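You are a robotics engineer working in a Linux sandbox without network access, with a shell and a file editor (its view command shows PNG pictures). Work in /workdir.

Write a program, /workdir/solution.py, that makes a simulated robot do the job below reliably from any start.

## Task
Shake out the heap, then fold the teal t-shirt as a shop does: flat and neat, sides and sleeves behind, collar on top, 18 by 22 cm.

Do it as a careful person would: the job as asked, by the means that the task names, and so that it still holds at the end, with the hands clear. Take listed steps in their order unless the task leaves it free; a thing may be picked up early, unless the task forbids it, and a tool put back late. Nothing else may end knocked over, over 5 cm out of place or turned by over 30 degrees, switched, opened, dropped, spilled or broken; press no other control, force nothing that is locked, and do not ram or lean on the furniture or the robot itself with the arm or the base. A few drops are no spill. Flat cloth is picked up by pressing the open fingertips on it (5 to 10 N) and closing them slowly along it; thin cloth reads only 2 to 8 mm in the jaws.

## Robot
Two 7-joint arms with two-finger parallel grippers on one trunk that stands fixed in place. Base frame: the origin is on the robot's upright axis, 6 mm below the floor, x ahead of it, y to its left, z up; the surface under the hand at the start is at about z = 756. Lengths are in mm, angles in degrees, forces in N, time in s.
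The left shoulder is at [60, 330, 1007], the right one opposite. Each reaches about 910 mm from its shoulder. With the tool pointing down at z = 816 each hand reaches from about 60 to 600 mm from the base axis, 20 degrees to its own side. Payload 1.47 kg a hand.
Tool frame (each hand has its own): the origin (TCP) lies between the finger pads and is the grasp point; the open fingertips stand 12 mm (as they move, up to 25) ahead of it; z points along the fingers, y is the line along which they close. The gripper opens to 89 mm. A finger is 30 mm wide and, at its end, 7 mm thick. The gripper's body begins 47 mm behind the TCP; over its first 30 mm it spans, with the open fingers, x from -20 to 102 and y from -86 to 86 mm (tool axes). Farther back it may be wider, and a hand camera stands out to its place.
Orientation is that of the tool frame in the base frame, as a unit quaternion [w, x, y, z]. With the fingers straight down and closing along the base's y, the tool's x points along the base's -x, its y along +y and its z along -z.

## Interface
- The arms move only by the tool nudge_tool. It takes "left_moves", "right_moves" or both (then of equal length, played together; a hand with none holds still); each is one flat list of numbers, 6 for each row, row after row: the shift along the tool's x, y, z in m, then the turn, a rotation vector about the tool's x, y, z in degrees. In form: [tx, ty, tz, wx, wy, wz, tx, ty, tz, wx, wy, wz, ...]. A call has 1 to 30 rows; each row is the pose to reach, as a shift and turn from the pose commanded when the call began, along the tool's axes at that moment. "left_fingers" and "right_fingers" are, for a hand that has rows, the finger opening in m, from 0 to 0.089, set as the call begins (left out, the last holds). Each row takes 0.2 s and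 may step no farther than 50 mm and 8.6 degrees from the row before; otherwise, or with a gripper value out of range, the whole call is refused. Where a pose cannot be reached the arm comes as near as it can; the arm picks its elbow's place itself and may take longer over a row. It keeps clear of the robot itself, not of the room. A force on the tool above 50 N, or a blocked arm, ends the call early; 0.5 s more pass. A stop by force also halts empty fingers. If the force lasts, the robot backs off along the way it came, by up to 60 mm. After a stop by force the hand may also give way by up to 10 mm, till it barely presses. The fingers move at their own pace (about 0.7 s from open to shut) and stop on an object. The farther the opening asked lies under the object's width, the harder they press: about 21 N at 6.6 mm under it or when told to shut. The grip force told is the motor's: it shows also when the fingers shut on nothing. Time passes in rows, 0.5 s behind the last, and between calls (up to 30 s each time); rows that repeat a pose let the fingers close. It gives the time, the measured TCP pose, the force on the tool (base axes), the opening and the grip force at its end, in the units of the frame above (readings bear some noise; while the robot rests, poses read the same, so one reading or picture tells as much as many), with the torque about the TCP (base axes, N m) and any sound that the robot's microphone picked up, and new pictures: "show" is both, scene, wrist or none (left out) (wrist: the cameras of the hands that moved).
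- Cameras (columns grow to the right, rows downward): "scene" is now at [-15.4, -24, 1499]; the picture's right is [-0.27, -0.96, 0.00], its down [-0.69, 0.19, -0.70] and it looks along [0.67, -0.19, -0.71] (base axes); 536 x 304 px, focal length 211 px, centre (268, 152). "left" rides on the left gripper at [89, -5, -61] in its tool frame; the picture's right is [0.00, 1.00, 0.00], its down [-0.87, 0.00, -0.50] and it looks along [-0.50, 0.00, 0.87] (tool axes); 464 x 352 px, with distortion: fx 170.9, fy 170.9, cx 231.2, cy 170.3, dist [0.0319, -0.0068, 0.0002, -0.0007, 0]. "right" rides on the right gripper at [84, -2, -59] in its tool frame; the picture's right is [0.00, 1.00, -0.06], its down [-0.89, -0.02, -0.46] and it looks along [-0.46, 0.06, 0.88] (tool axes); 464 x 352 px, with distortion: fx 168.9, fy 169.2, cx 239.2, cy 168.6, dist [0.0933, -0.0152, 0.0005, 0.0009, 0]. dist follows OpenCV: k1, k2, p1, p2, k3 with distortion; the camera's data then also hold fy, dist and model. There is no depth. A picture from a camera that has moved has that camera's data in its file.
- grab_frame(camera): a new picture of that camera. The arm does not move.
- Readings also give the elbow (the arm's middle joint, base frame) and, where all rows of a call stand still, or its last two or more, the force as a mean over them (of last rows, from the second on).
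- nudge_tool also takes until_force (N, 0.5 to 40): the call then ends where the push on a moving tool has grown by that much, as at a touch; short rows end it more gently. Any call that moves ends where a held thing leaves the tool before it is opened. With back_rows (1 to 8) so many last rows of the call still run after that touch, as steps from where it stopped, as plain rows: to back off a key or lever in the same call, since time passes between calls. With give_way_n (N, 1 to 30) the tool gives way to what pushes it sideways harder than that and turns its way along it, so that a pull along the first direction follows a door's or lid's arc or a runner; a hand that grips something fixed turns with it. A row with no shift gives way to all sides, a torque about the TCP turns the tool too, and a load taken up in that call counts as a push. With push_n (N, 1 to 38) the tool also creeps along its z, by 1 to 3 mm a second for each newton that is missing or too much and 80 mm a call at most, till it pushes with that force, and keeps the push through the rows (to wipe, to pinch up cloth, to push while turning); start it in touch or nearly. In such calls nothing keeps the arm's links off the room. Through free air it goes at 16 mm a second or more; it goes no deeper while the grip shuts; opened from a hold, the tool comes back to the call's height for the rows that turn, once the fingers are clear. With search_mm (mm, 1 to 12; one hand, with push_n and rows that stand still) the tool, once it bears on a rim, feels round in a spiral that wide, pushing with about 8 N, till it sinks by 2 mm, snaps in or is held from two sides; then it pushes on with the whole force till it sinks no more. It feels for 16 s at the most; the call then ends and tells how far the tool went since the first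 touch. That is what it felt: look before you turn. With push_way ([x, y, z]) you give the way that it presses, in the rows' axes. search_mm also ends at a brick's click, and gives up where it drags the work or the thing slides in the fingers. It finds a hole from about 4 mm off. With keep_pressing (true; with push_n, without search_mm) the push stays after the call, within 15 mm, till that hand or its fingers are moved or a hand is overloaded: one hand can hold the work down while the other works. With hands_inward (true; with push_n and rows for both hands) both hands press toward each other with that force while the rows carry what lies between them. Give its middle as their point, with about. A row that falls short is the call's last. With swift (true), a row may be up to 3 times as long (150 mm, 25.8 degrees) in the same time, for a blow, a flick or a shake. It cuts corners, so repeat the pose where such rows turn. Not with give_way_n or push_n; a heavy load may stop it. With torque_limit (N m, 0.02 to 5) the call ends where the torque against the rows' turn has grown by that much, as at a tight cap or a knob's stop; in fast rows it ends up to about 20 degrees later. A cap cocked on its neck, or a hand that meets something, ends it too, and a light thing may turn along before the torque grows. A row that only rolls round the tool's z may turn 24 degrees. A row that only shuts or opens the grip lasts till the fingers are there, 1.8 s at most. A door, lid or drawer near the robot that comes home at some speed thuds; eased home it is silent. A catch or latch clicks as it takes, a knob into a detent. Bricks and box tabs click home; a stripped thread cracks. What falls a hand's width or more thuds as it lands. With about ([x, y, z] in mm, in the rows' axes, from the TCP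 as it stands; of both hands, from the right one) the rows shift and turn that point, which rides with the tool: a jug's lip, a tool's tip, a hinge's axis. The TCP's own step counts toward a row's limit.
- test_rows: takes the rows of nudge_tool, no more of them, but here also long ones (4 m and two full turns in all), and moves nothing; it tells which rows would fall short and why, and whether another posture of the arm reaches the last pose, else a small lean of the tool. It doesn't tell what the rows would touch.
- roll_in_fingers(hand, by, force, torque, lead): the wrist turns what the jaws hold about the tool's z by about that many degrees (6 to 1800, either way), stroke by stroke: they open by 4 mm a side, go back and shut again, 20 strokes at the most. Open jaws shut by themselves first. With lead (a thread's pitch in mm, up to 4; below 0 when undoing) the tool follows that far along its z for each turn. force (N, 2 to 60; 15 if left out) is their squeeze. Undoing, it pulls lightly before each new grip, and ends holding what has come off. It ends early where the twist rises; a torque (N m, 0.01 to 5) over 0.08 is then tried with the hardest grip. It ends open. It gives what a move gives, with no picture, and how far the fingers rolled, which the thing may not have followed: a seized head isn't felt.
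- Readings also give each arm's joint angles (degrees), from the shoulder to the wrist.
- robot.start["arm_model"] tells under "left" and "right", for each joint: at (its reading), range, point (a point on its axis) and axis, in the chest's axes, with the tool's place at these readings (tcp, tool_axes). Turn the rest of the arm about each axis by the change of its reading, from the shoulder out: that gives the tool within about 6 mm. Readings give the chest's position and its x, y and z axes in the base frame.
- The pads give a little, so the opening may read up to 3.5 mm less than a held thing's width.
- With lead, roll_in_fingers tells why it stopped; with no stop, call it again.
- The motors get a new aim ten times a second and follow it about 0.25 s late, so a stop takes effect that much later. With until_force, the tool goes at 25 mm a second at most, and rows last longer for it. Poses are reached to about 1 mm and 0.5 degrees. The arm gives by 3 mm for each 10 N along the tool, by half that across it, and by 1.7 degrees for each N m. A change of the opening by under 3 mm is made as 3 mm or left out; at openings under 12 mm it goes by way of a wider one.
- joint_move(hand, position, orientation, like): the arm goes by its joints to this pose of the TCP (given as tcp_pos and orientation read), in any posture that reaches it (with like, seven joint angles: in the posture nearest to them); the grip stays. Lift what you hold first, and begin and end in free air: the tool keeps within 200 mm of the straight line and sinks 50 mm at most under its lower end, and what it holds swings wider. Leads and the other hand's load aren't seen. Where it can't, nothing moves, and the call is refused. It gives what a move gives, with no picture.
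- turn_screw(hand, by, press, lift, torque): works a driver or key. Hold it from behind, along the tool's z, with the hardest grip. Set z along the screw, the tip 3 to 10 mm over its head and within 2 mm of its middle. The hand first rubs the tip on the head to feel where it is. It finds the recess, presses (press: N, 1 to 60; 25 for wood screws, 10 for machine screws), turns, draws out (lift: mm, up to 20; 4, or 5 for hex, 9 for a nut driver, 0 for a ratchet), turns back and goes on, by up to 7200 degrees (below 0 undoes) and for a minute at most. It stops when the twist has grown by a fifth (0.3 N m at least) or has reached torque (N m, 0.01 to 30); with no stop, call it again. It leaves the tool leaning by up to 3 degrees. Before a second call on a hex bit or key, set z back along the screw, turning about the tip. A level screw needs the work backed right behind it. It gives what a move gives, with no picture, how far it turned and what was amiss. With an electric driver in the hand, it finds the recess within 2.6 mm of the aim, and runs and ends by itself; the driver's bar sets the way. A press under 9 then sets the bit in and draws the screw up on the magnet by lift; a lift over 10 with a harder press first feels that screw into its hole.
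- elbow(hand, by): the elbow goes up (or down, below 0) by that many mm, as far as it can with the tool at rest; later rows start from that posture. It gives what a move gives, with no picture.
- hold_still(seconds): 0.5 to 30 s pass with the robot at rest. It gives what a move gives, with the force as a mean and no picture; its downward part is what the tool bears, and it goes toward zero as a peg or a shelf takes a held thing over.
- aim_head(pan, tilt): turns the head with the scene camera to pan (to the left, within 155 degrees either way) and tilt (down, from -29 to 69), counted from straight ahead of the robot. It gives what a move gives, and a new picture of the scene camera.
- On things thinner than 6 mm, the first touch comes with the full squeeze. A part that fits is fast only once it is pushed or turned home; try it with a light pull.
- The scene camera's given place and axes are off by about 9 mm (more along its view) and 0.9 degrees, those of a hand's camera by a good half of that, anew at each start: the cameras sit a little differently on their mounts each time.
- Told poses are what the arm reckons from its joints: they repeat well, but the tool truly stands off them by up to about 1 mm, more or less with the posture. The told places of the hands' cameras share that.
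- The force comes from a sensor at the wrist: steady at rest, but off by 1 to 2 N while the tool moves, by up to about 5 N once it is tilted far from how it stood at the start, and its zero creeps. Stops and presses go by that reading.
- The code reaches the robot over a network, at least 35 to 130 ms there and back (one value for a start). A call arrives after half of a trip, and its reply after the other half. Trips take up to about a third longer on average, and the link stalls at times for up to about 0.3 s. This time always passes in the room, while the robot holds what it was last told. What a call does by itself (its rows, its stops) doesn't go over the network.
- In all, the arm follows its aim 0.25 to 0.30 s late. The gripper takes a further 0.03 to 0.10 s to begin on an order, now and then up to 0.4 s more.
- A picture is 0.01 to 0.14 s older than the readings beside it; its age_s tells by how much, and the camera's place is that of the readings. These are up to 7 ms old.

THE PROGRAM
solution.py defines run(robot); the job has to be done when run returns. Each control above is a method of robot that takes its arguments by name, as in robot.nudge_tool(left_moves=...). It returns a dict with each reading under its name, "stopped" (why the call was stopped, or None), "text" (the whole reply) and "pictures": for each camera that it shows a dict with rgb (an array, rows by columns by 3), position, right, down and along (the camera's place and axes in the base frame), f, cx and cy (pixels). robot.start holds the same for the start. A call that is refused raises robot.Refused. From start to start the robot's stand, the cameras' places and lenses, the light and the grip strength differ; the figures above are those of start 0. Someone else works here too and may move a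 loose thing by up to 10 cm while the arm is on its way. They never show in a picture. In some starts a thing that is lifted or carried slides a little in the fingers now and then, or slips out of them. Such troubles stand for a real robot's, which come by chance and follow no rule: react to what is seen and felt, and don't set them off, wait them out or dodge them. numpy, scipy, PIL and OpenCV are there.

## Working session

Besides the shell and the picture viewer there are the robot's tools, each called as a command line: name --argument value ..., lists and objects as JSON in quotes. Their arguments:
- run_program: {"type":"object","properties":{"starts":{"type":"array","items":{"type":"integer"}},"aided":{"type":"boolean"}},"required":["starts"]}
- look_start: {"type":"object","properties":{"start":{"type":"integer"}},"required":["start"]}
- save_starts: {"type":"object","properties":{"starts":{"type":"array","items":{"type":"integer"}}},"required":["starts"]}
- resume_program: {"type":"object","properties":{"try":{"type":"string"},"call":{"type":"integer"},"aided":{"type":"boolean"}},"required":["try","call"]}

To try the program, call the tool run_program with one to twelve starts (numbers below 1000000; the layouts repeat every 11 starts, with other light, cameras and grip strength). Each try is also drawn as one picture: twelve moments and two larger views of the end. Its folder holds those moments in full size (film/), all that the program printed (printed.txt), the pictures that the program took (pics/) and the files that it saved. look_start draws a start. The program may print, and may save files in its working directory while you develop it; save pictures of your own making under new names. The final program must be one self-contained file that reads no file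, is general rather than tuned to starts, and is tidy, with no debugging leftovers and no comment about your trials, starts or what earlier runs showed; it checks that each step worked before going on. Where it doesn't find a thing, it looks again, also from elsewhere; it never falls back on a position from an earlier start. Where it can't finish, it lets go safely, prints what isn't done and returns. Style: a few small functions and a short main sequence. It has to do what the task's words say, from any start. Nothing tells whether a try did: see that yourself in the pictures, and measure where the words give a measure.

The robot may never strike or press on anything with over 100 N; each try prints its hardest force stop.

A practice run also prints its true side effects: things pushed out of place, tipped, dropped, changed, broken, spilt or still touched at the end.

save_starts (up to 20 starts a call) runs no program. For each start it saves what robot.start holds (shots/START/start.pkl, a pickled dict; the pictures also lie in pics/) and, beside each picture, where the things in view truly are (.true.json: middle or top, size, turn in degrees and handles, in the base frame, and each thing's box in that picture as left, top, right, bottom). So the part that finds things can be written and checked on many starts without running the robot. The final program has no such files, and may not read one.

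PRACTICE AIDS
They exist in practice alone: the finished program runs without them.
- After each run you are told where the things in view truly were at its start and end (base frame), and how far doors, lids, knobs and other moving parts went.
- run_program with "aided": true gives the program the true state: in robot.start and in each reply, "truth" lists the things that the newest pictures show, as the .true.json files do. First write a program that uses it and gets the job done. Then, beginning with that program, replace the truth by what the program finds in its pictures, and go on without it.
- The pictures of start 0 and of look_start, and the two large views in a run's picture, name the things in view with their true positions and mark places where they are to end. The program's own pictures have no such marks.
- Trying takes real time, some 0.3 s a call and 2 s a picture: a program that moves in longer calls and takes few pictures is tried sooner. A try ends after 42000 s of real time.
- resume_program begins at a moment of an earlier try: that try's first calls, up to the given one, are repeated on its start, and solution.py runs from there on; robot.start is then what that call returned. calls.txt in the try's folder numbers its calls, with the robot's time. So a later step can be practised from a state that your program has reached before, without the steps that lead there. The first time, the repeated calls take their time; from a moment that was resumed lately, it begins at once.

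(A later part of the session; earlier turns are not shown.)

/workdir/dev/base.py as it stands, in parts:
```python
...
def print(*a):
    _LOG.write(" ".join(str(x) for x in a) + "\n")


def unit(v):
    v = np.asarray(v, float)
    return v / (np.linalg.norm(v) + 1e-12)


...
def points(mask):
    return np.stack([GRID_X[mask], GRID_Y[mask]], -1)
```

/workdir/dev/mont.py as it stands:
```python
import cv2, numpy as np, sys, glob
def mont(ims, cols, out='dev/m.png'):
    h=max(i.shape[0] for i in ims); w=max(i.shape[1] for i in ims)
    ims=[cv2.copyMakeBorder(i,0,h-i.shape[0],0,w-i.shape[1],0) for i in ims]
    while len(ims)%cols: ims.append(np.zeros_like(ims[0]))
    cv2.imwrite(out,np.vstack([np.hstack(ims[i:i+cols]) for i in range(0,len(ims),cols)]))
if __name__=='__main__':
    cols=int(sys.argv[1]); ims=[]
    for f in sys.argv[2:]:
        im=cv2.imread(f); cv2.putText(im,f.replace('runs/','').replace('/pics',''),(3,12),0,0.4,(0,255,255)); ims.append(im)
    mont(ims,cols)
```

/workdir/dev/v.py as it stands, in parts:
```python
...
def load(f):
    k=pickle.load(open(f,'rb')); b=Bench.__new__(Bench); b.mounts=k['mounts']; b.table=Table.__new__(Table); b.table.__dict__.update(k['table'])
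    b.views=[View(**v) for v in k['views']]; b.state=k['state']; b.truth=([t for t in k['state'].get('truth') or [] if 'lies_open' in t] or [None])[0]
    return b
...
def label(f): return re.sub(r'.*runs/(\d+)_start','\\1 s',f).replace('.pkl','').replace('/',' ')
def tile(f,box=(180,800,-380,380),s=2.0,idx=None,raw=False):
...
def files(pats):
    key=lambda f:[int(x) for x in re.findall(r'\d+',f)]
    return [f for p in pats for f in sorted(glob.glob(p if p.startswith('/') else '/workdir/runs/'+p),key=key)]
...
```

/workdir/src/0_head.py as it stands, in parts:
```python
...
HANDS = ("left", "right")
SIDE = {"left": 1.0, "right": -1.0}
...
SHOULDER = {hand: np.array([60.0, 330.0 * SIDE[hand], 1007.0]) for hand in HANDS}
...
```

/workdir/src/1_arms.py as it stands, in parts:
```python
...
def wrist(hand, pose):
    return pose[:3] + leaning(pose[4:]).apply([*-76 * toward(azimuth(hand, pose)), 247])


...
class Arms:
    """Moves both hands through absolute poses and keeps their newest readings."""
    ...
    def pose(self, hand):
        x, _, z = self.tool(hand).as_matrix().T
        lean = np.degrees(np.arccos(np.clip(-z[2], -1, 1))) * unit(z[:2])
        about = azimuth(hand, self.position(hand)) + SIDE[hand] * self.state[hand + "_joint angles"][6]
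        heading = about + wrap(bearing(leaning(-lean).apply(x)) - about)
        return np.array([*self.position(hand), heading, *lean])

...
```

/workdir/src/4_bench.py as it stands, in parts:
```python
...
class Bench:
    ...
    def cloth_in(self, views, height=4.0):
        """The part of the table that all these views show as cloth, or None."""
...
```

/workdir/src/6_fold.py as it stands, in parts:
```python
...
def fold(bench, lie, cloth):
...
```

View /workdir/dev/m.png

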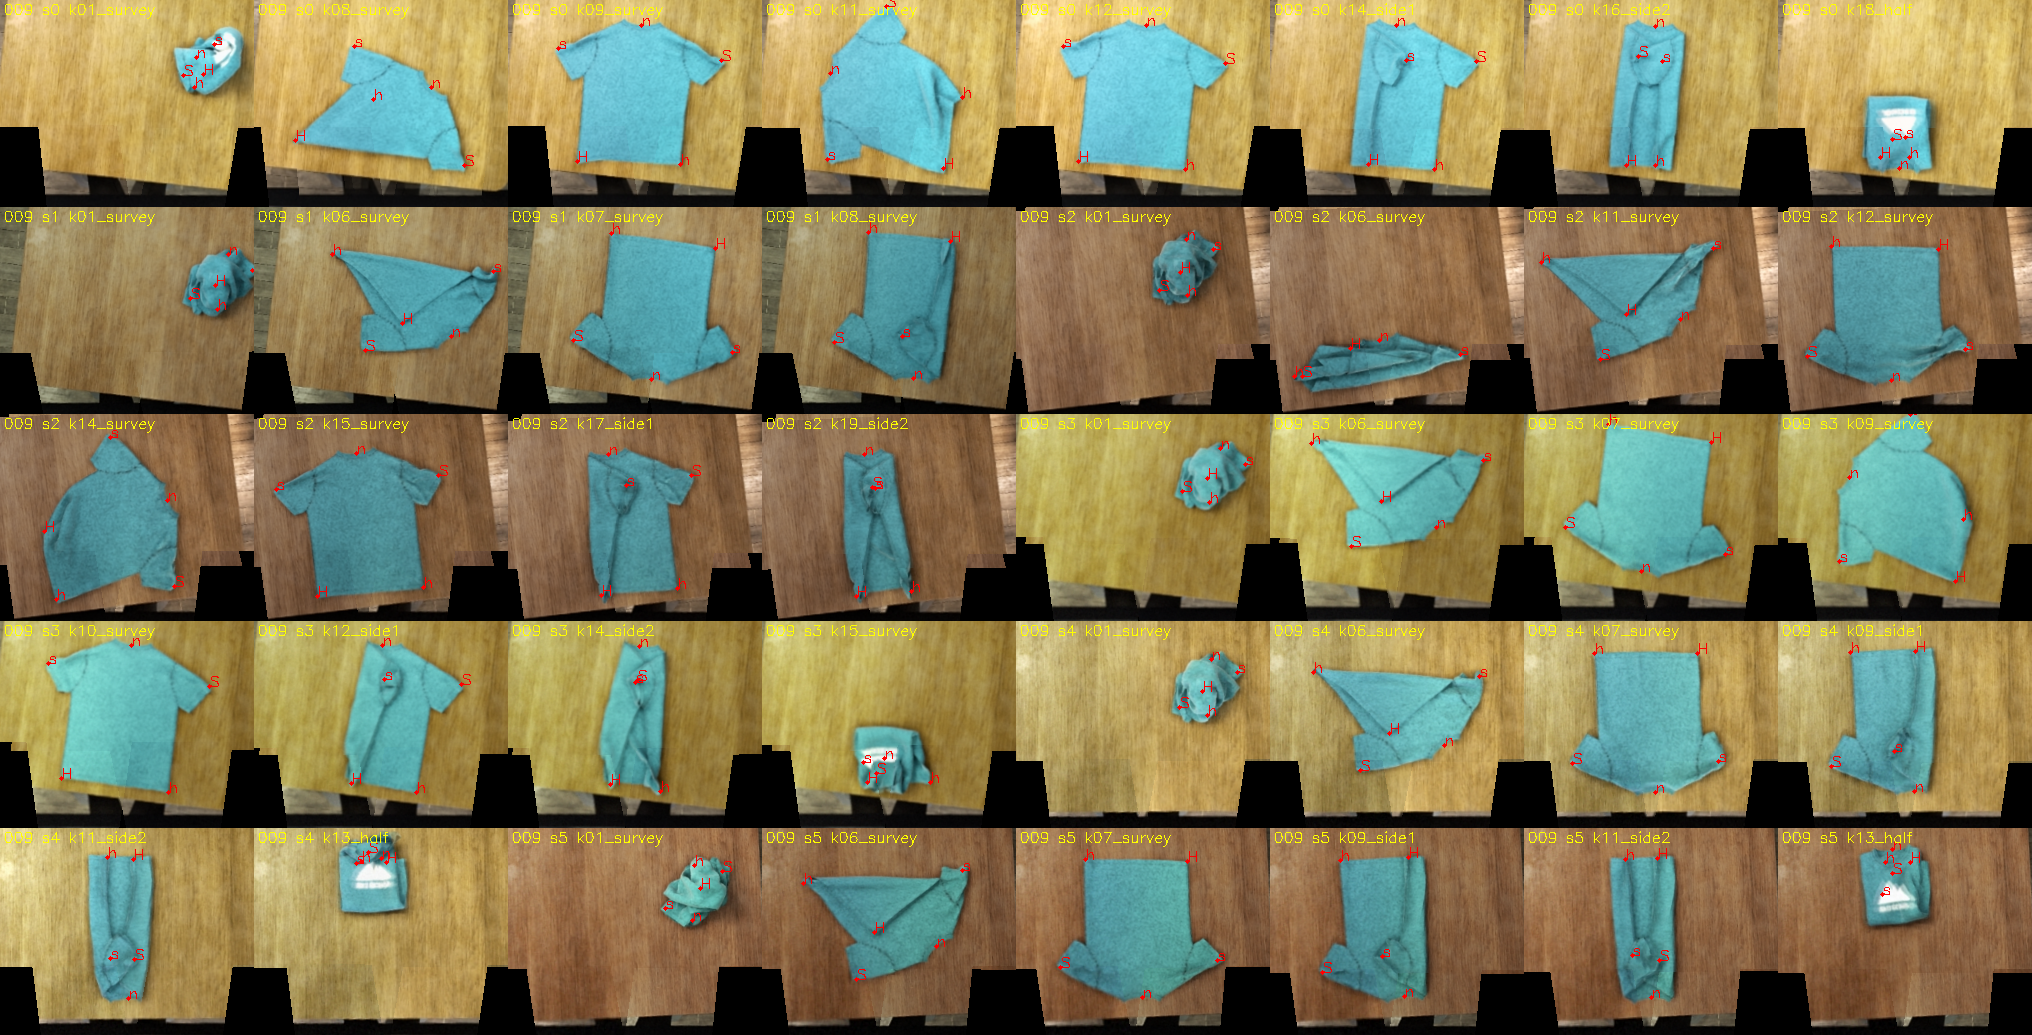

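```bash
cd /workdir && python3 dev/v.py 8 -s 3.2 -b 200,860,-360,360 '009_start[6-9]/k0[2-9]*[syf12].pkl' '009_start[6-9]/k[12]*[syf12].pkl' '009_start1[01]/k*[syf12].pkl' && python3 - <<'EOF'
import sys; sys.path.insert(0,'/workdir/dev')
from v import *
fs=[f for n in range(6,12) for f in files([f'009_start{n}/k*[syf12].pkl']) if 'k01' not in f]
mont([tile(f,box=(200,860,-360,360),s=3.2) for f in fs],9,'/workdir/dev/m.png')
EOF
```

```text
(no output)
```

View /workdir/dev/m.png

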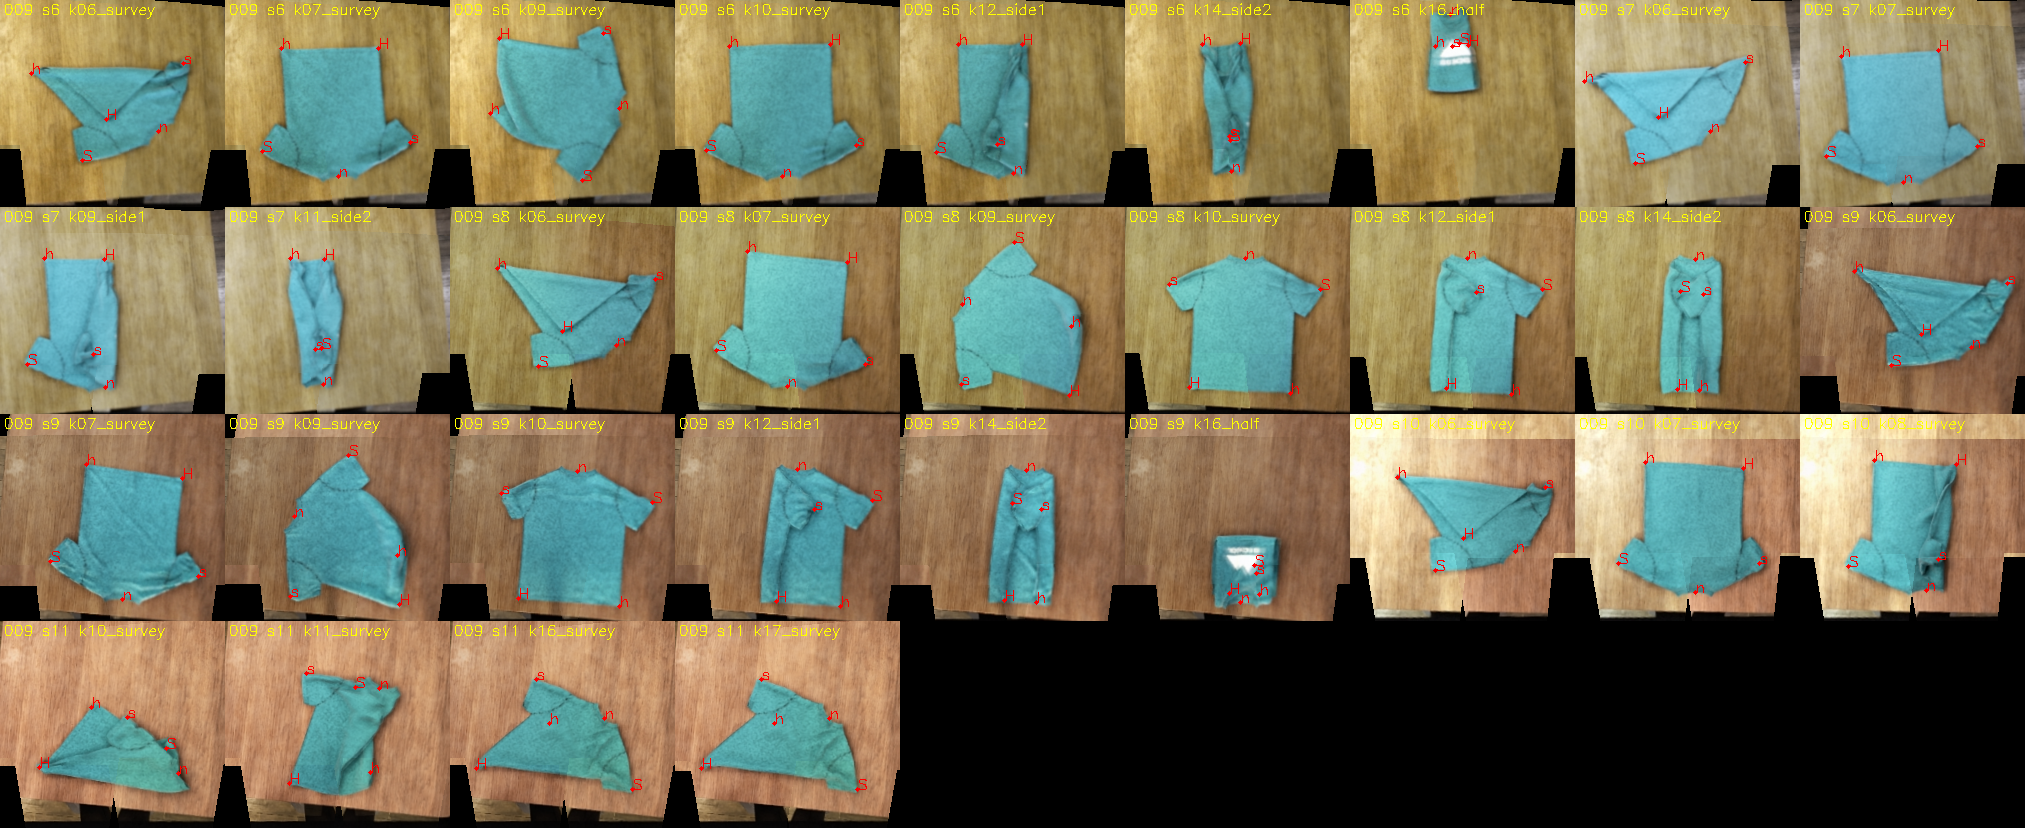

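```bash
cd /workdir && cat > dev/z.py <<'EOF'
"""usage: z.py COLS scale halfx halfy globs -> tiles centred on the cloth"""
import sys; sys.path.insert(0,'/workdir/dev')
from v import *
cols,s,hx,hy=int(sys.argv[1]),*map(float,sys.argv[2:5]); T=[]
for f in files(sys.argv[5:]):
    b=load(f); r=b.cloth_in(b.views); c=(r.points.min(0)+r.points.max(0))/2 if r else np.array([500,0])
    T.append(tile(f,box=(c[0]-hx,c[0]+hx-1e-3,c[1]-hy,c[1]+hy-1e-3),s=s))
mont(T,cols,'/workdir/dev/m.png')
EOF
python3 dev/z.py 5 0.9 250 140 '009_start[04589]/k*side2.pkl' '009_start[04569]/k*half.pkl'; grep -h -E "KEEP.*(half|side)" runs/009_start[04589]/log.txt | cut -c1-60 | tr '\n' ';'
```

```text
KEEP 14_side1 t 168.8 [(0.77, 779.0)];KEEP 16_side2 t 193.8 [(0.55, 784.0)];KEEP 18_half t 219.4 [(0.29, 804.0)];KEEP 09_side1 t 103.6 [(0.71, 798.0)];KEEP 11_side2 t 124.1 [(0.5, 797.0)];KEEP 13_half t 151.4 [(0.27, 825.0)];KEEP 09_side1 t 97.5 [(0.73, 772.0)];KEEP 11_side2 t 118.6 [(0.51, 779.0)];KEEP 13_half t 151.3 [(0.29, 803.0)];KEEP 12_side1 t 175.7 [(0.78, 788.0)];KEEP 14_side2 t 204.1 [(0.54, 788.0)];KEEP 12_side1 t 164.2 [(0.75, 771.0)];KEEP 14_side2 t 190.2 [(0.55, 774.0)];KEEP 16_half t 220.8 [(0.31, 785.0)];
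```

View /workdir/dev/m.png

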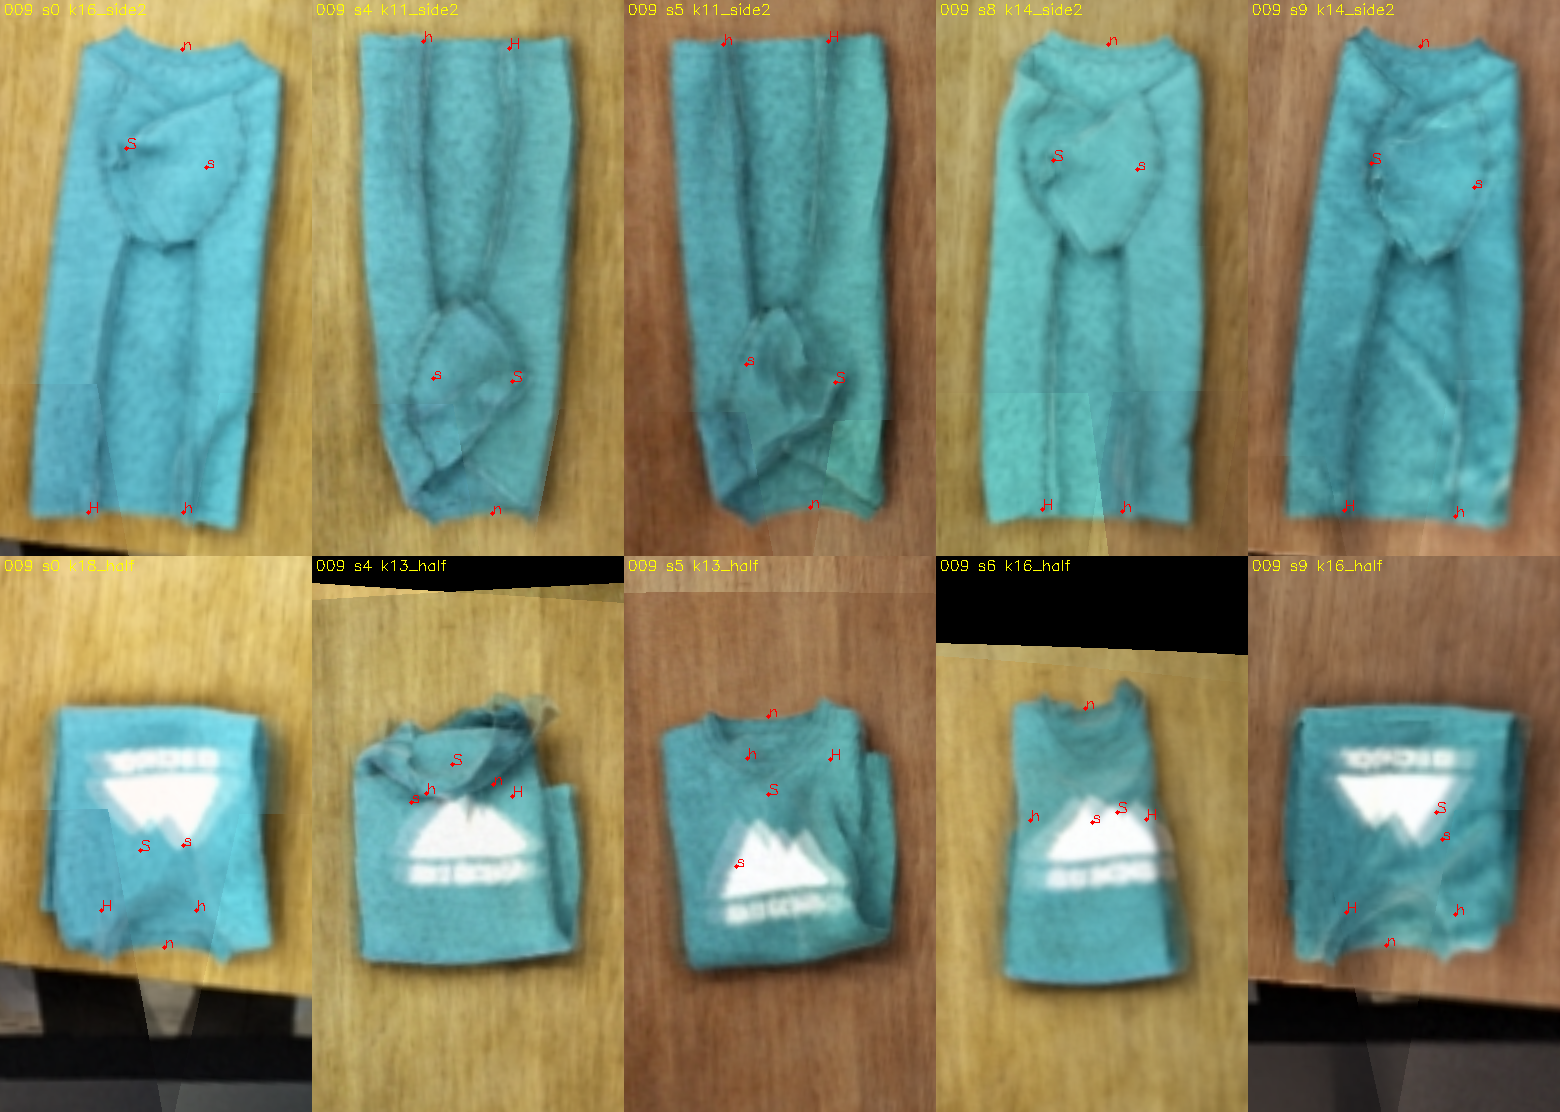

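View /workdir/runs/009_start0/film.png

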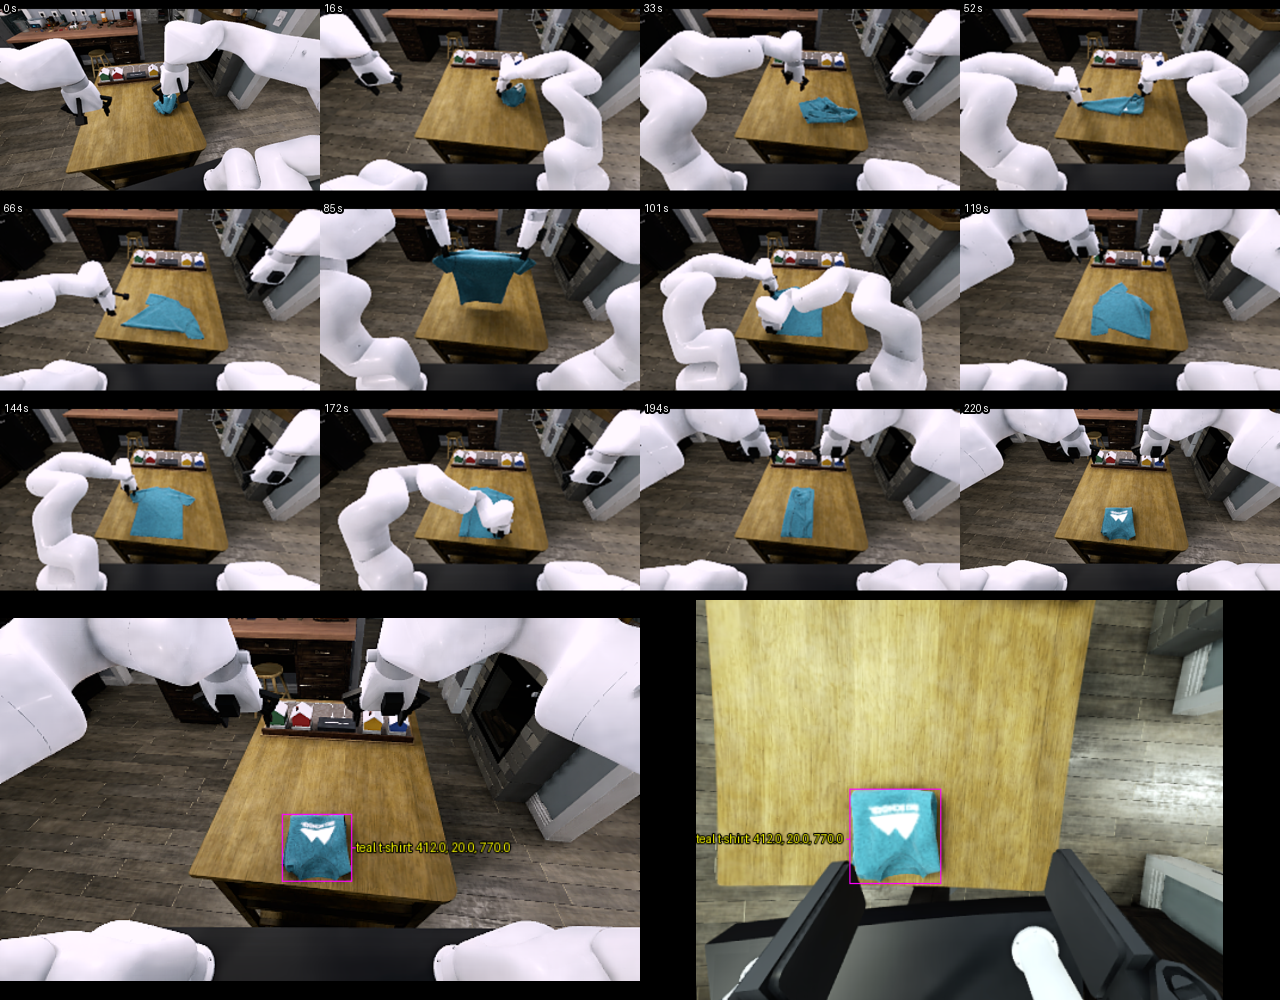

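```bash
cd /workdir && ls runs/009_start0/film runs/009_start0/pics | head -30 | tr '\n' ' '; python3 dev/z.py 4 1.2 240 280 '009_start[1345789]/k07_survey.pkl' '009_start10/k07_survey.pkl' '009_start[068]/k1[02]_survey.pkl' '009_start0/k09_survey.pkl'; grep -h -A1 "^fit" runs/009_start[01459]/log.txt | grep -v '^--' | paste - - | sed 's/crease 1000 0 |.*| print/print/' | awk '$2<9'
```

```text
runs/009_start0/film: 00_0s.png 01_16s.png 02_33s.png 03_52s.png 04_66s.png 05_85s.png 06_101s.png 07_119s.png 08_144s.png 09_172s.png 10_194s.png 11_220s.png  runs/009_start0/pics: 000_left.json 000_left.png 000_right.json 000_right.png 000_scene.json 000_scene.png 002_left.json 002_left.png 003_right.json 003_right.png 005_left.json 005_left.png 006_right.json 006_right.png 010_scene.json fit 1.2 14.3 size 0.976 axis 355 print 0.0 sleeve 19	  slender 1.002
fit 7.8 36.2 size 0.928 axis 70 print 0.0 sleeve 4	  slender 1.008
fit 0.9 3.8 size 0.999 axis 355 print 0.0 sleeve 15	  slender 0.991
fit 1.6 7.5 size 0.982 axis 174 print 0.0 sleeve 7	  slender 1.013
fit 1.9 6.6 size 0.980 axis 182 print 0.0 sleeve 23	  slender 1.016
fit 1.5 9.7 size 0.975 axis 180 print 0.0 sleeve 12	  slender 0.997
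fit 1.4 6.4 size 0.971 axis 172 print 0.0 sleeve 10	  slender 0.994
fit 1.5 7.7 size 0.995 axis 356 print 0.0 sleeve 19	  slender 0.976
```

View /workdir/dev/m.png

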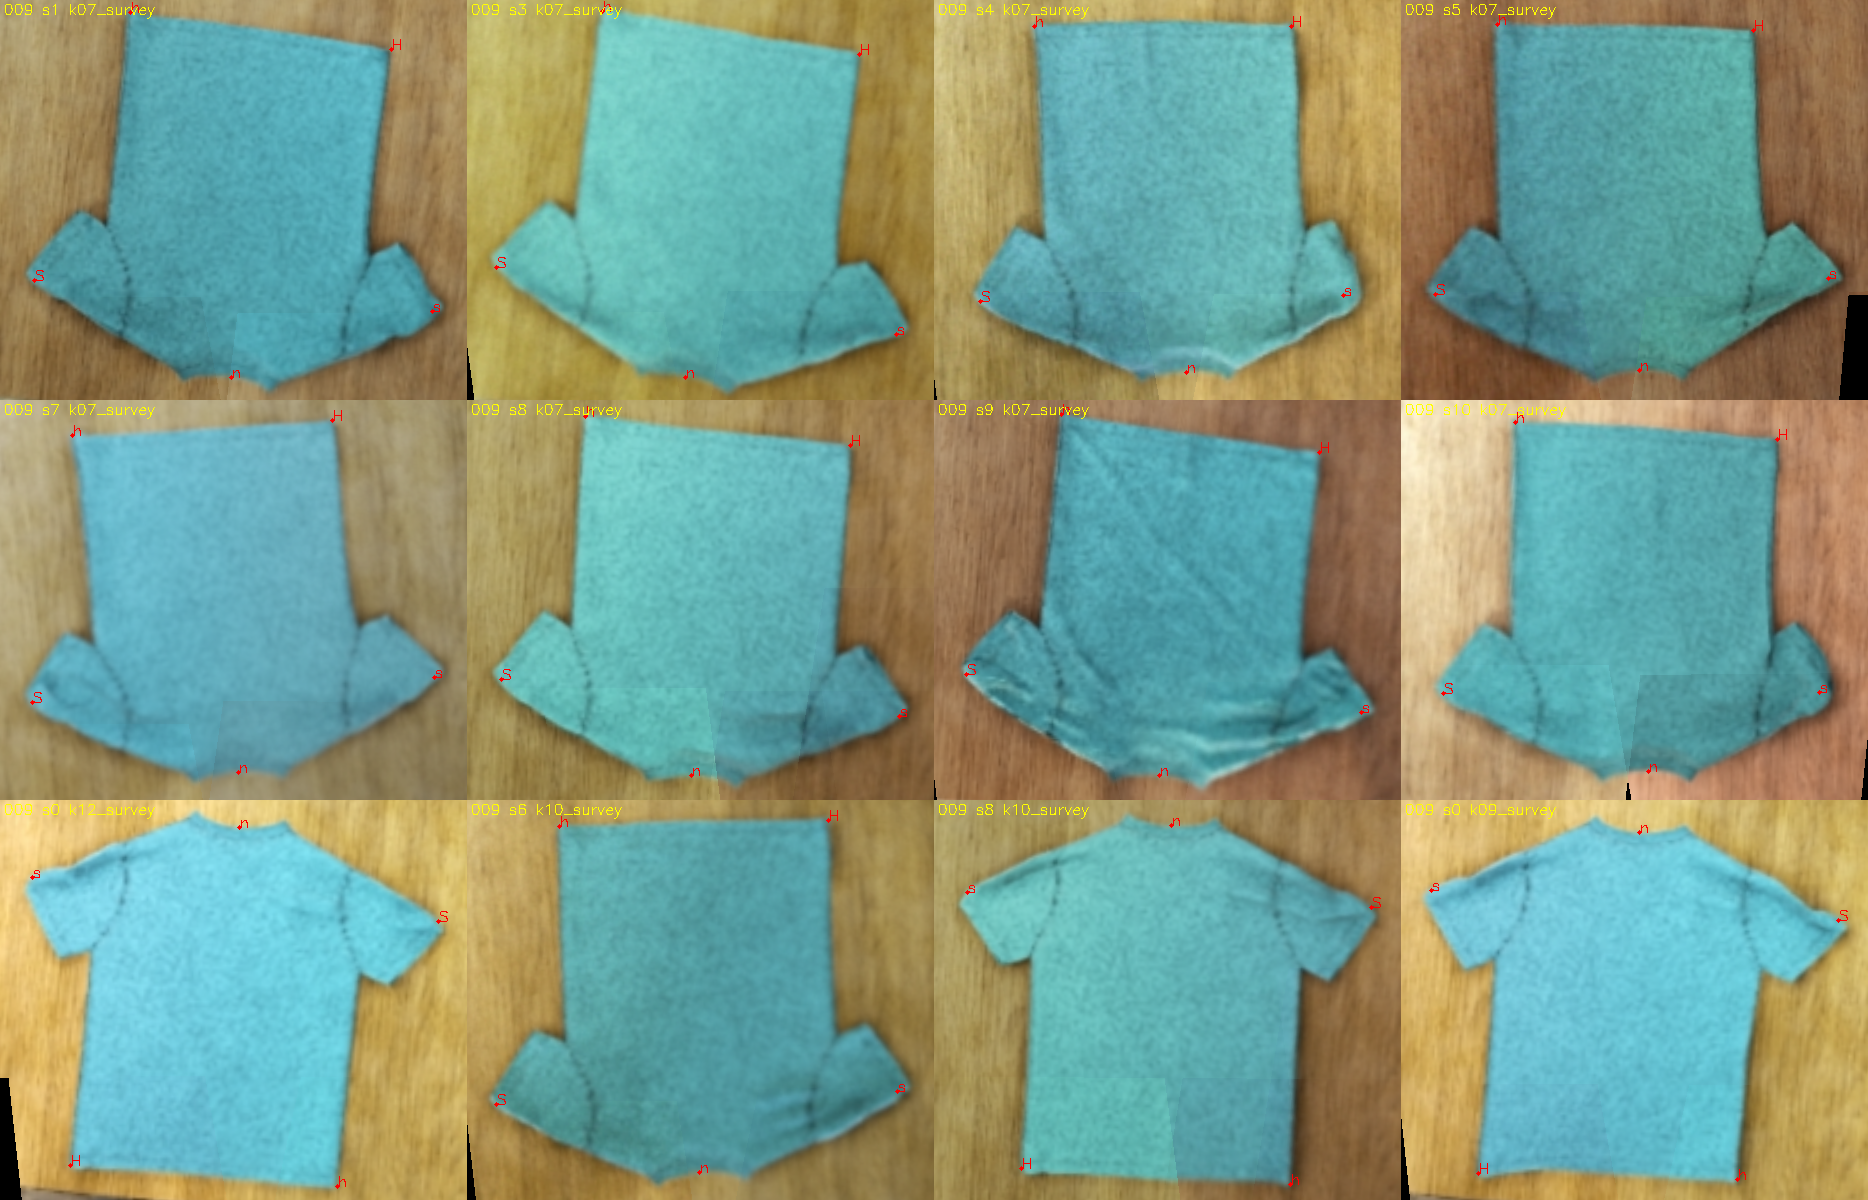

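```bash
cd /workdir && for s in 1 10; do echo "== $s"; sed -n '/^side 1/,$p' runs/009_start$s/log.txt | grep -v "^side\|^over" | head -9 | cut -c1-260; done; echo == 7;  sed -n '/^half/,$p' runs/009_start7/log.txt | grep -v "^half\|^over" | head -8 | cut -c1-230; echo == 8; sed -n '/^half/,$p' runs/009_start8/log.txt | grep -v "^half\|^over" | head -9 | cut -c1-230; grep -c UNTANGLE runs/009_start*/log.txt | tr '\n' ' '; grep -h UNTANGLE runs/009_start*/log.txt | head -8
```

```text
== 1
plan 217 left (1, 0) [ 372. -286.  781.   -6.    9.  -18.]
TIGHT 79.2 7 5 8 [[372.0, -286.0, 911.0, -6.0, 1.0, -2.0], [380.0, -410.0, 1090.0, -14.0, 0.0, 0.0]]
pinched   t 88.2 r 1011 | l [374, -285, 781, -6, 0, 0] w 3.5 F [0.2, 1.3, 6.2] | r [380, -410, 1090, -14, 0, 0] w 88.4 F [0.3, 0.0, 0.1]
pinched   t 92.5 r 1090 | l [371, -286, 784, -6, 9, -18] w 3.5 F [-1.2, 1.6, 3.5] | r [658, -224, 781, -6, 0, 0] w 3.5 F [0.3, 1.1, 4.9]
   >> 95.3 right hand out of reach, approached as far as the arm can: row 5 (row 5: joint 1 at its end (1 is at the shoulder); short by 15.0 mm and 8.0 degrees)
SHORT 95.3 left [ -6. -55.  65.   0.   2.  10.] [400. -26. 805.  -6.  -6. -50.] [-32.0, 38.6, 75.1, 135.4, -11.0, 12.7, 36.8]
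SHORT 95.3 right [ -7. -33.   9.  -0. -10.  14.] [ 676. -142.  807.   -6.    5.  -44.] [175.4, -84.9, -89.4, 53.1, -103.4, 119.4, 49.8]
Not done: the left arm fell short
UNTANGLE right [150.6, -85.2, -69.5, 74.7, -90.9, 111.3, 52.3]
== 10
plan 222 left (1, 0) [ 385. -228.  778. -104.   10.  -17.]
pinched   t 84.2 r 908 | l [383, -228, 779, -104, 0, 0] w 4.8 F [1.5, -0.2, 5.6] | r [380, -410, 1088, -14, 0, 0] w 88.8 F [-0.3, 0.1, -0.2]
pinched   t 88.5 r 982 | l [384, -228, 782, -104, 10, -17] w 4.8 F [0.2, 0.3, 4.9] | r [677, -165, 779, -47, 0, 0] w 3.2 F [1.0, 1.2, 6.2]
   >> 90.2 right hand out of reach, approached as far as the arm can: row 4 (row 4: joint 1 at its end (1 is at the shoulder); short by 5.0 mm and 2.0 degrees)
SHORT 90.2 left [  -7. -103.   78.    0.    1.   12.] [ 400.   23.  800. -104.   -2.  -30.] [10.3, 12.8, 38.2, 124.6, 8.8, 33.5, -63.6]
SHORT 90.2 right [ -5. -43.  14.   0.  -8.  10.] [687. -73. 802. -47.   6. -26.] [175.4, -76.3, -104.4, 54.0, -80.1, 99.9, 93.9]
Not done: the left arm fell short
UNTANGLE right [150.1, -70.0, -90.1, 71.0, -71.1, 96.3, 89.6]
KEEP 08_survey t 101.8 [(0.72, 813.0)]
== 7
plan 618 right (1, 0) [301.  41. 775. -88.  19.  29.]
pinched   t 138.0 r 1503 | l [380, 410, 1089, 14, 0, 0] w 88.8 F [0.2, -0.1, 0.3] | r [301, 42, 777, -88, 0, 0] w 2.8 F [1.1, 0.4, 5.7]
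TIGHT 138.0 -8 6 7 [[305.0, 90.0, 775.0, 92.0, 0.0, 0.0], [301.0, 41.0, 782.0, -88.0, 19.0, 29.0]]
pinched   t 142.1 r 1594 | l [308, 89, 781, 93, 0, 0] w 7.6 F [2.8, 0.7, 6.9] | r [300, 39, 780, -88, 19, 29] w 2.8 F [-1.0, -0.7, 2.3]
TIGHT 142.1 -5 0 10 [[308.0, 89.0, 781.0, 93.0, 0.0, -0.0], [300.0, 39.0, 780.0, -88.0, 19.0, 29.0]]
STOPPED 144.3 stopped in row 2 (left hand): the force on the tool passed its limit at 122 N (the readings are from after the stop) (hand on the other arm); the commanded pose is now the measured one
   >> 144.3 stopped in row 2 (left hand): the force on the tool passed its limit at 122 N (the readings are from after the stop) (hand on the other arm); the commanded pose is now the measured one
Not done: a move was stopped: stopped in row 2 (left hand): the force on the tool passed its limit at 122 N (the readings are from after the stop) (hand on the other arm); the commanded pose is now the measured one
== 8
plan 506 right (0, 1) [663. -87. 782.  -3.  51.  21.]
pinched   t 209.6 r 2004 | l [380, 409, 1090, 14, 0, 0] w 88.9 F [-0.2, 0.1, 0.3] | r [663, -85, 784, -3, 0, 0] w 6.3 F [-0.5, 0.5, 5.6]
TIGHT 209.6 4 7 8 [[669.0, 35.0, 782.0, -3.0, 0.0, 0.0], [663.0, -87.0, 785.0, -3.0, 51.0, 21.0]]
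pinched   t 213.6 r 2081 | l [671, 35, 784, -3, 0, 0] w 5.6 F [-1.3, -0.2, 6.1] | r [662, -88, 786, -3, 51, 21] w 5.9 F [0.1, 1.1, 5.6]
TIGHT 213.6 6 1 15 [[666.0, 35.0, 803.0, -3.0, 17.0, -8.0], [656.0, -88.0, 804.0, -3.0, 51.0, 21.0]]
   >> 218.9 left hand out of reach, approached as far as the arm can: row 12 (row 12: joint 4, 5, 7 at its end (1 is at the shoulder); short by 6.0 mm and 7.0 degrees)
SHORT 218.9 left [  7.  -3.  27.  -1. -30.  30.] [302.  78. 812.  -3.  96. -73.] [136.0, -35.7, -102.5, 180.6, -175.3, 88.7, 175.2]
SHORT 218.9 right [ 8.  3. 23. -0.  1.  2.] [295. -86. 812.  -3.  30.  -0.] [58.9, 5.9, 17.9, 148.1, 114.4, -34.9, -42.3]
folded    t 218.9 r 2180 | l [309, 75, 839, -3, 66, -43] w 4.9 F [-1.3, -5.4, -1.5] | r [303, -82, 835, -3, 31, 2] w 5.9 F [2.1, 5.5, 1.0]
runs/009_start0/log.txt:6 runs/009_start1/log.txt:1 runs/009_start10/log.txt:1 runs/009_start11/log.txt:1 runs/009_start2/log.txt:7 runs/009_start3/log.txt:7 runs/009_start4/log.txt:4 runs/009_start5/log.txt:4 runs/009_start6/log.txt:5 runs/009_start7/log.txt:2 runs/009_start8/log.txt:5 runs/009_start9/log.txt:5 UNTANGLE right [15.8, -33.8, -2.3, 154.3, -1.6, 59.4, 86.6]
UNTANGLE left [11.0, -43.6, 17.6, 158.7, 13.4, 64.4, 75.9]
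UNTANGLE left [17.9, 17.5, -4.8, 101.4, 1.2, 60.7, 7.4]
UNTANGLE right [-100.1, 49.5, 132.8, 151.6, -36.0, 71.0, 63.8]
UNTANGLE left [-127.0, 37.0, 155.1, 153.8, -16.7, 61.6, 35.0]
UNTANGLE left [28.7, -37.8, -0.4, 156.7, -0.3, 60.8, 112.7]
UNTANGLE right [150.6, -85.2, -69.5, 74.7, -90.9, 111.3, 52.3]
UNTANGLE right [150.1, -70.0, -90.1, 71.0, -71.1, 96.3, 89.6]
```

```bash
cd /workdir && python3 - <<'EOF'
import pickle,numpy as np
s=pickle.load(open('shots/0/start.pkl','rb'))
np.set_printoptions(suppress=True,precision=3)
m=s['arm_model']; print(m.keys())
for k,v in m['left'].items():
    if isinstance(v,list) and isinstance(v[0],dict):
        for j in v: print(j)
    else: print(k,v)
EOF
grep -h ">>" runs/009_start*/log.txt | cut -d' ' -f6- | sed 's/[0-9]\+/N/g' | sort | uniq -c | sort -rn | head
```

```text
dict_keys(['left', 'right'])
at [63.28, -27.31, -24.46, 119.8, -11.1, 85.45, -137.85]
range [[-175.0, 175.0], [-116.0, 118.0], [-175.0, 175.0], [-3.0, 181.0], [-175.0, 175.0], [-95.0, 178.0], [-175.0, 175.0]]
point [[60.0, 330.0, 0.0], [60.0, 330.0, 0.0], [-0.4, 450.1, 260.3], [38.1, 421.9, 282.3], [305.6, 199.7, 331.0], [305.6, 199.7, 331.0], [362.0, 148.8, 234.0]]
axis [[0.0, 0.0, -1.0], [0.8932, 0.4496, 0.0], [0.2063, -0.4098, -0.8885], [0.6477, 0.7379, -0.19], [-0.739, 0.669, 0.0792], [0.6713, 0.7412, 0.002], [-0.0014, -0.0014, 1.0]]
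slides [False, False, False, False, False, False, False]
tcp [362.2, 149.0, 84.2]
tool_axes [[-1.0, 0.0002, -0.0014], [0.0002, 1.0, 0.0014], [0.0014, 0.0014, -1.0]]
      3 right hand out of reach, approached as far as the arm can: row N (row N: joint N at its end (N is at the shoulder); short by N.N mm and N.N degrees)
      2 left hand out of reach, approached as far as the arm can: row N (row N: joint N, N at its end (N is at the shoulder); short by N.N mm and N.N degrees)
      1 stopped in row N (right hand): the force on the tool passed its limit at N N (the readings are from after the stop) (hand on the other arm); the commanded pose is now the measured one
      1 stopped in row N (left hand): the force on the tool passed its limit at N N (the readings are from after the stop) (hand on the other arm); the commanded pose is now the measured one
      1 right hand out of reach, approached as far as the arm can: row N (row N: the arm would meet the robot's body; short by N.N mm and N.N degrees)
      1 left hand out of reach, approached as far as the arm can: row N (row N: the arm would meet the robot's body; short by N.N mm and N.N degrees)
      1 left hand out of reach, approached as far as the arm can: row N (row N: joint N, N, N at its end (N is at the shoulder); short by N.N mm and N.N degrees)
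```

```bash
cd /workdir
python3 - <<'EOF'
import sys; sys.path.insert(0,'/workdir/dev')
from v import *
import collections
D=collections.defaultdict(list)
for f in files(['009_start*/k*.pkl']):
    b=load(f); a=Arms.__new__(Arms); a.state=b.state
    for h in HANDS:
        p=a.pose(h); w=wrist(h,p); way=unit(w-SHOULDER[h]); up=unit([0,0,1]-way[2]*way); side=np.cross(up,way)*SIDE[h]
        e=np.array(b.state[h+'_elbow'])-SHOULDER[h]; sw=np.degrees(np.arctan2(e@side,e@up))
        tag=f.split('_')[-1][:-4]; D[tag].append(sw)
        if tag=='placed': print(label(f)[4:11],h[0],p.round().astype(int).tolist(),'sw',round(sw),np.round(b.state[h+'_joint angles']).astype(int).tolist()) if re.search('start[04569]/',f) else 0
for k,v in D.items(): print(k,np.percentile(v,[0,10,50,90,100]).round())
EOF
```

```text
s0 k13_ l [611, -24, 806, -6, 20, 41] sw -2 [52, 64, -10, 53, -34, 83, 50]
s0 k13_ r [329, 91, 805, -6, 10, 58] sw 37 [-10, 50, 50, 151, -20, -43, 41]
s0 k15_ l [319, -12, 805, -6, -4, -50] sw 47 [-44, 54, 82, 157, 35, -11, -20]
s0 k15_ r [618, 45, 808, -6, 20, -36] sw -1 [50, 65, -9, 49, -31, 81, 61]
s0 k17_ l [330, 103, 817, 84, 37, 3] sw -29 [-18, -32, 72, 168, -36, 4, 176]
s0 k17_ r [321, -45, 815, -95, 50, -3] sw -49 [-21, -52, 101, 162, 6, 5, 176]
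s4 k08_ l [399, 26, 799, 2, 0, 0] sw 12 [2, 17, 40, 131, -18, 37, 57]
s4 k08_ r [688, -53, 796, 2, 0, 0] sw 3 [22, 56, 4, 61, -3, 64, 23]
s4 k10_ l [691, 88, 797, 2, 0, 0] sw 15 [11, 54, 16, 67, -15, 62, 30]
s4 k10_ r [407, -10, 800, 2, 0, 0] sw 13 [6, 20, 37, 127, -19, 39, 54]
s4 k12_ l [692, 98, 809, 47, 9, -4] sw 21 [0, 46, 26, 84, -26, 45, 81]
s4 k12_ r [706, -35, 815, -42, 6, 4] sw -22 [38, 55, -24, 66, 25, 56, 55]
s5 k08_ l [403, 40, 786, 0, 0, 0] sw 0 [38, 14, 2, 133, -1, 33, 41]
s5 k08_ r [686, -44, 784, 0, 0, 0] sw -15 [33, 58, -15, 60, 14, 64, 18]
s5 k10_ l [686, 85, 783, 4, 0, 0] sw -12 [30, 54, -14, 69, 12, 59, 20]
s5 k10_ r [404, -22, 787, 4, 0, 0] sw 11 [11, 19, 31, 130, -16, 36, 50]
s5 k12_ l [678, 100, 798, 94, 0, 0] sw 31 [-2, 54, 35, 73, -31, 62, 130]
s5 k12_ r [705, -30, 805, -86, 2, 1] sw -62 [-132, -74, 119, 48, 59, 79, 92]
s6 k11_ l [406, 58, 785, -99, 0, 0] sw 30 [-28, 31, 65, 132, -44, 42, -30]
s6 k11_ r [706, -23, 784, -43, 3, 2] sw -17 [34, 62, -17, 55, 17, 61, 62]
s6 k13_ l [705, 106, 784, 45, 0, 0] sw 2 [18, 55, 2, 64, -2, 61, 65]
s6 k13_ r [411, 18, 784, 102, 0, 0] sw 2 [39, 21, 6, 123, -3, 36, -55]
s6 k15_ l [707, 88, 794, 45, 0, 0] sw 25 [7, 60, 25, 59, -24, 66, 75]
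s6 k15_ r [705, -16, 802, -44, 51, 25] sw -8 [35, 51, -14, 105, -12, -34, 90]
s9 k11_ l [565, -67, 795, -4, 8, 27] sw 8 [45, 60, 3, 54, -27, 82, 51]
s9 k11_ r [281, 39, 793, -4, 5, 34] sw -5 [65, 7, -4, 145, 113, 12, -45]
s9 k13_ l [272, -69, 795, -3, -1, -30] sw 20 [-10, 23, 62, 152, -6, -5, 49]
s9 k13_ r [570, -2, 794, -4, 0, -30] sw 1 [44, 55, -4, 63, -19, 82, 51]
s9 k15_ l [278, 54, 807, 86, 29, -4] sw -21 [-7, -24, 70, 167, -25, 5, 175]
s9 k15_ r [285, -99, 806, -93, 27, -3] sw -19 [3, -23, 56, 169, -26, 14, 176]
survey [-48. -11.  -2.  12.  35.]
close [-16. -12.   0.  19.  28.]
laid [-15.  -7.   5.  26.  30.]
diag [-5. -2.  1. 10. 23.]
hanging [-27. -11.   2.  21.  42.]
placed [-62. -20.   6.  41.  61.]
side1 [-19. -11.  -7.   2.   9.]
side2 [-17. -16.  -7.   0.   9.]
half [-20. -20.  -8.  -3.   8.]
```

```bash
cd /workdir && python3 dev/z.py 5 1.1 240 200 '009_start[04589]/k*side1.pkl'; for s in 0 4 5 8 9; do grep -E "^(side 1|after)" runs/009_start$s/log.txt | sed 's/array//g; s/\([0-9]\.[0-9][0-9]\)[0-9]*/\1/g; s/  */ /g' | cut -c1-200; done
```

```text
side 1 [(([336.21, 178.79]), ([0.09, 0.99])), (([647.73, 231.53]), ([0.09, 0.99]))] [([329.77, 90.33 ]), ([612.16, -23.85])]
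after side 1 1.04 [523.65 23.36] 354.22 0.99 91.06 88.94
side 1 [(([ 684.08, -126.98]), ([ 0.03, -0.99])), (([ 382.54, -205.91 ]), ([ 0.03, -0.99]))] [([688.70, -50.97]), ([400.43, 25.93])]
after side 1 2.33 [497.32 -7.46] 182.05 0.98 76.99 85.96
side 1 [(([ 680.33, -120.51]), ([ 0.00, -0.99])), (([ 407.70, -223.18]), ([ 0.00, -0.99]))] [([687.00, -43.25]), ([402.37, 40.58])]
after side 1 1.40 [494.92 -2.04] 183.72 0.98 83.86 87.45
side 1 [(([299.58 , 140.47]), ([0.04, 0.99])), (([600.83, 211.73]), ([0.04, 0.99]))] [([294.48, 50.62]), ([582.25, -48.98])]
after side 1 1.29 [489.95 -5.69] -2.86 1.00 95.64 88.03
side 1 [(([290.49, 131.22]), ([0.06, 0.99])), (([602.07, 181.83]), ([0.06, 0.99]))] [([281.44, 39.65]), ([565.52, -67.01 ])]
after side 1 1.20 [477.00 -20.05] 356.48 1.00 86.68 86.82
```

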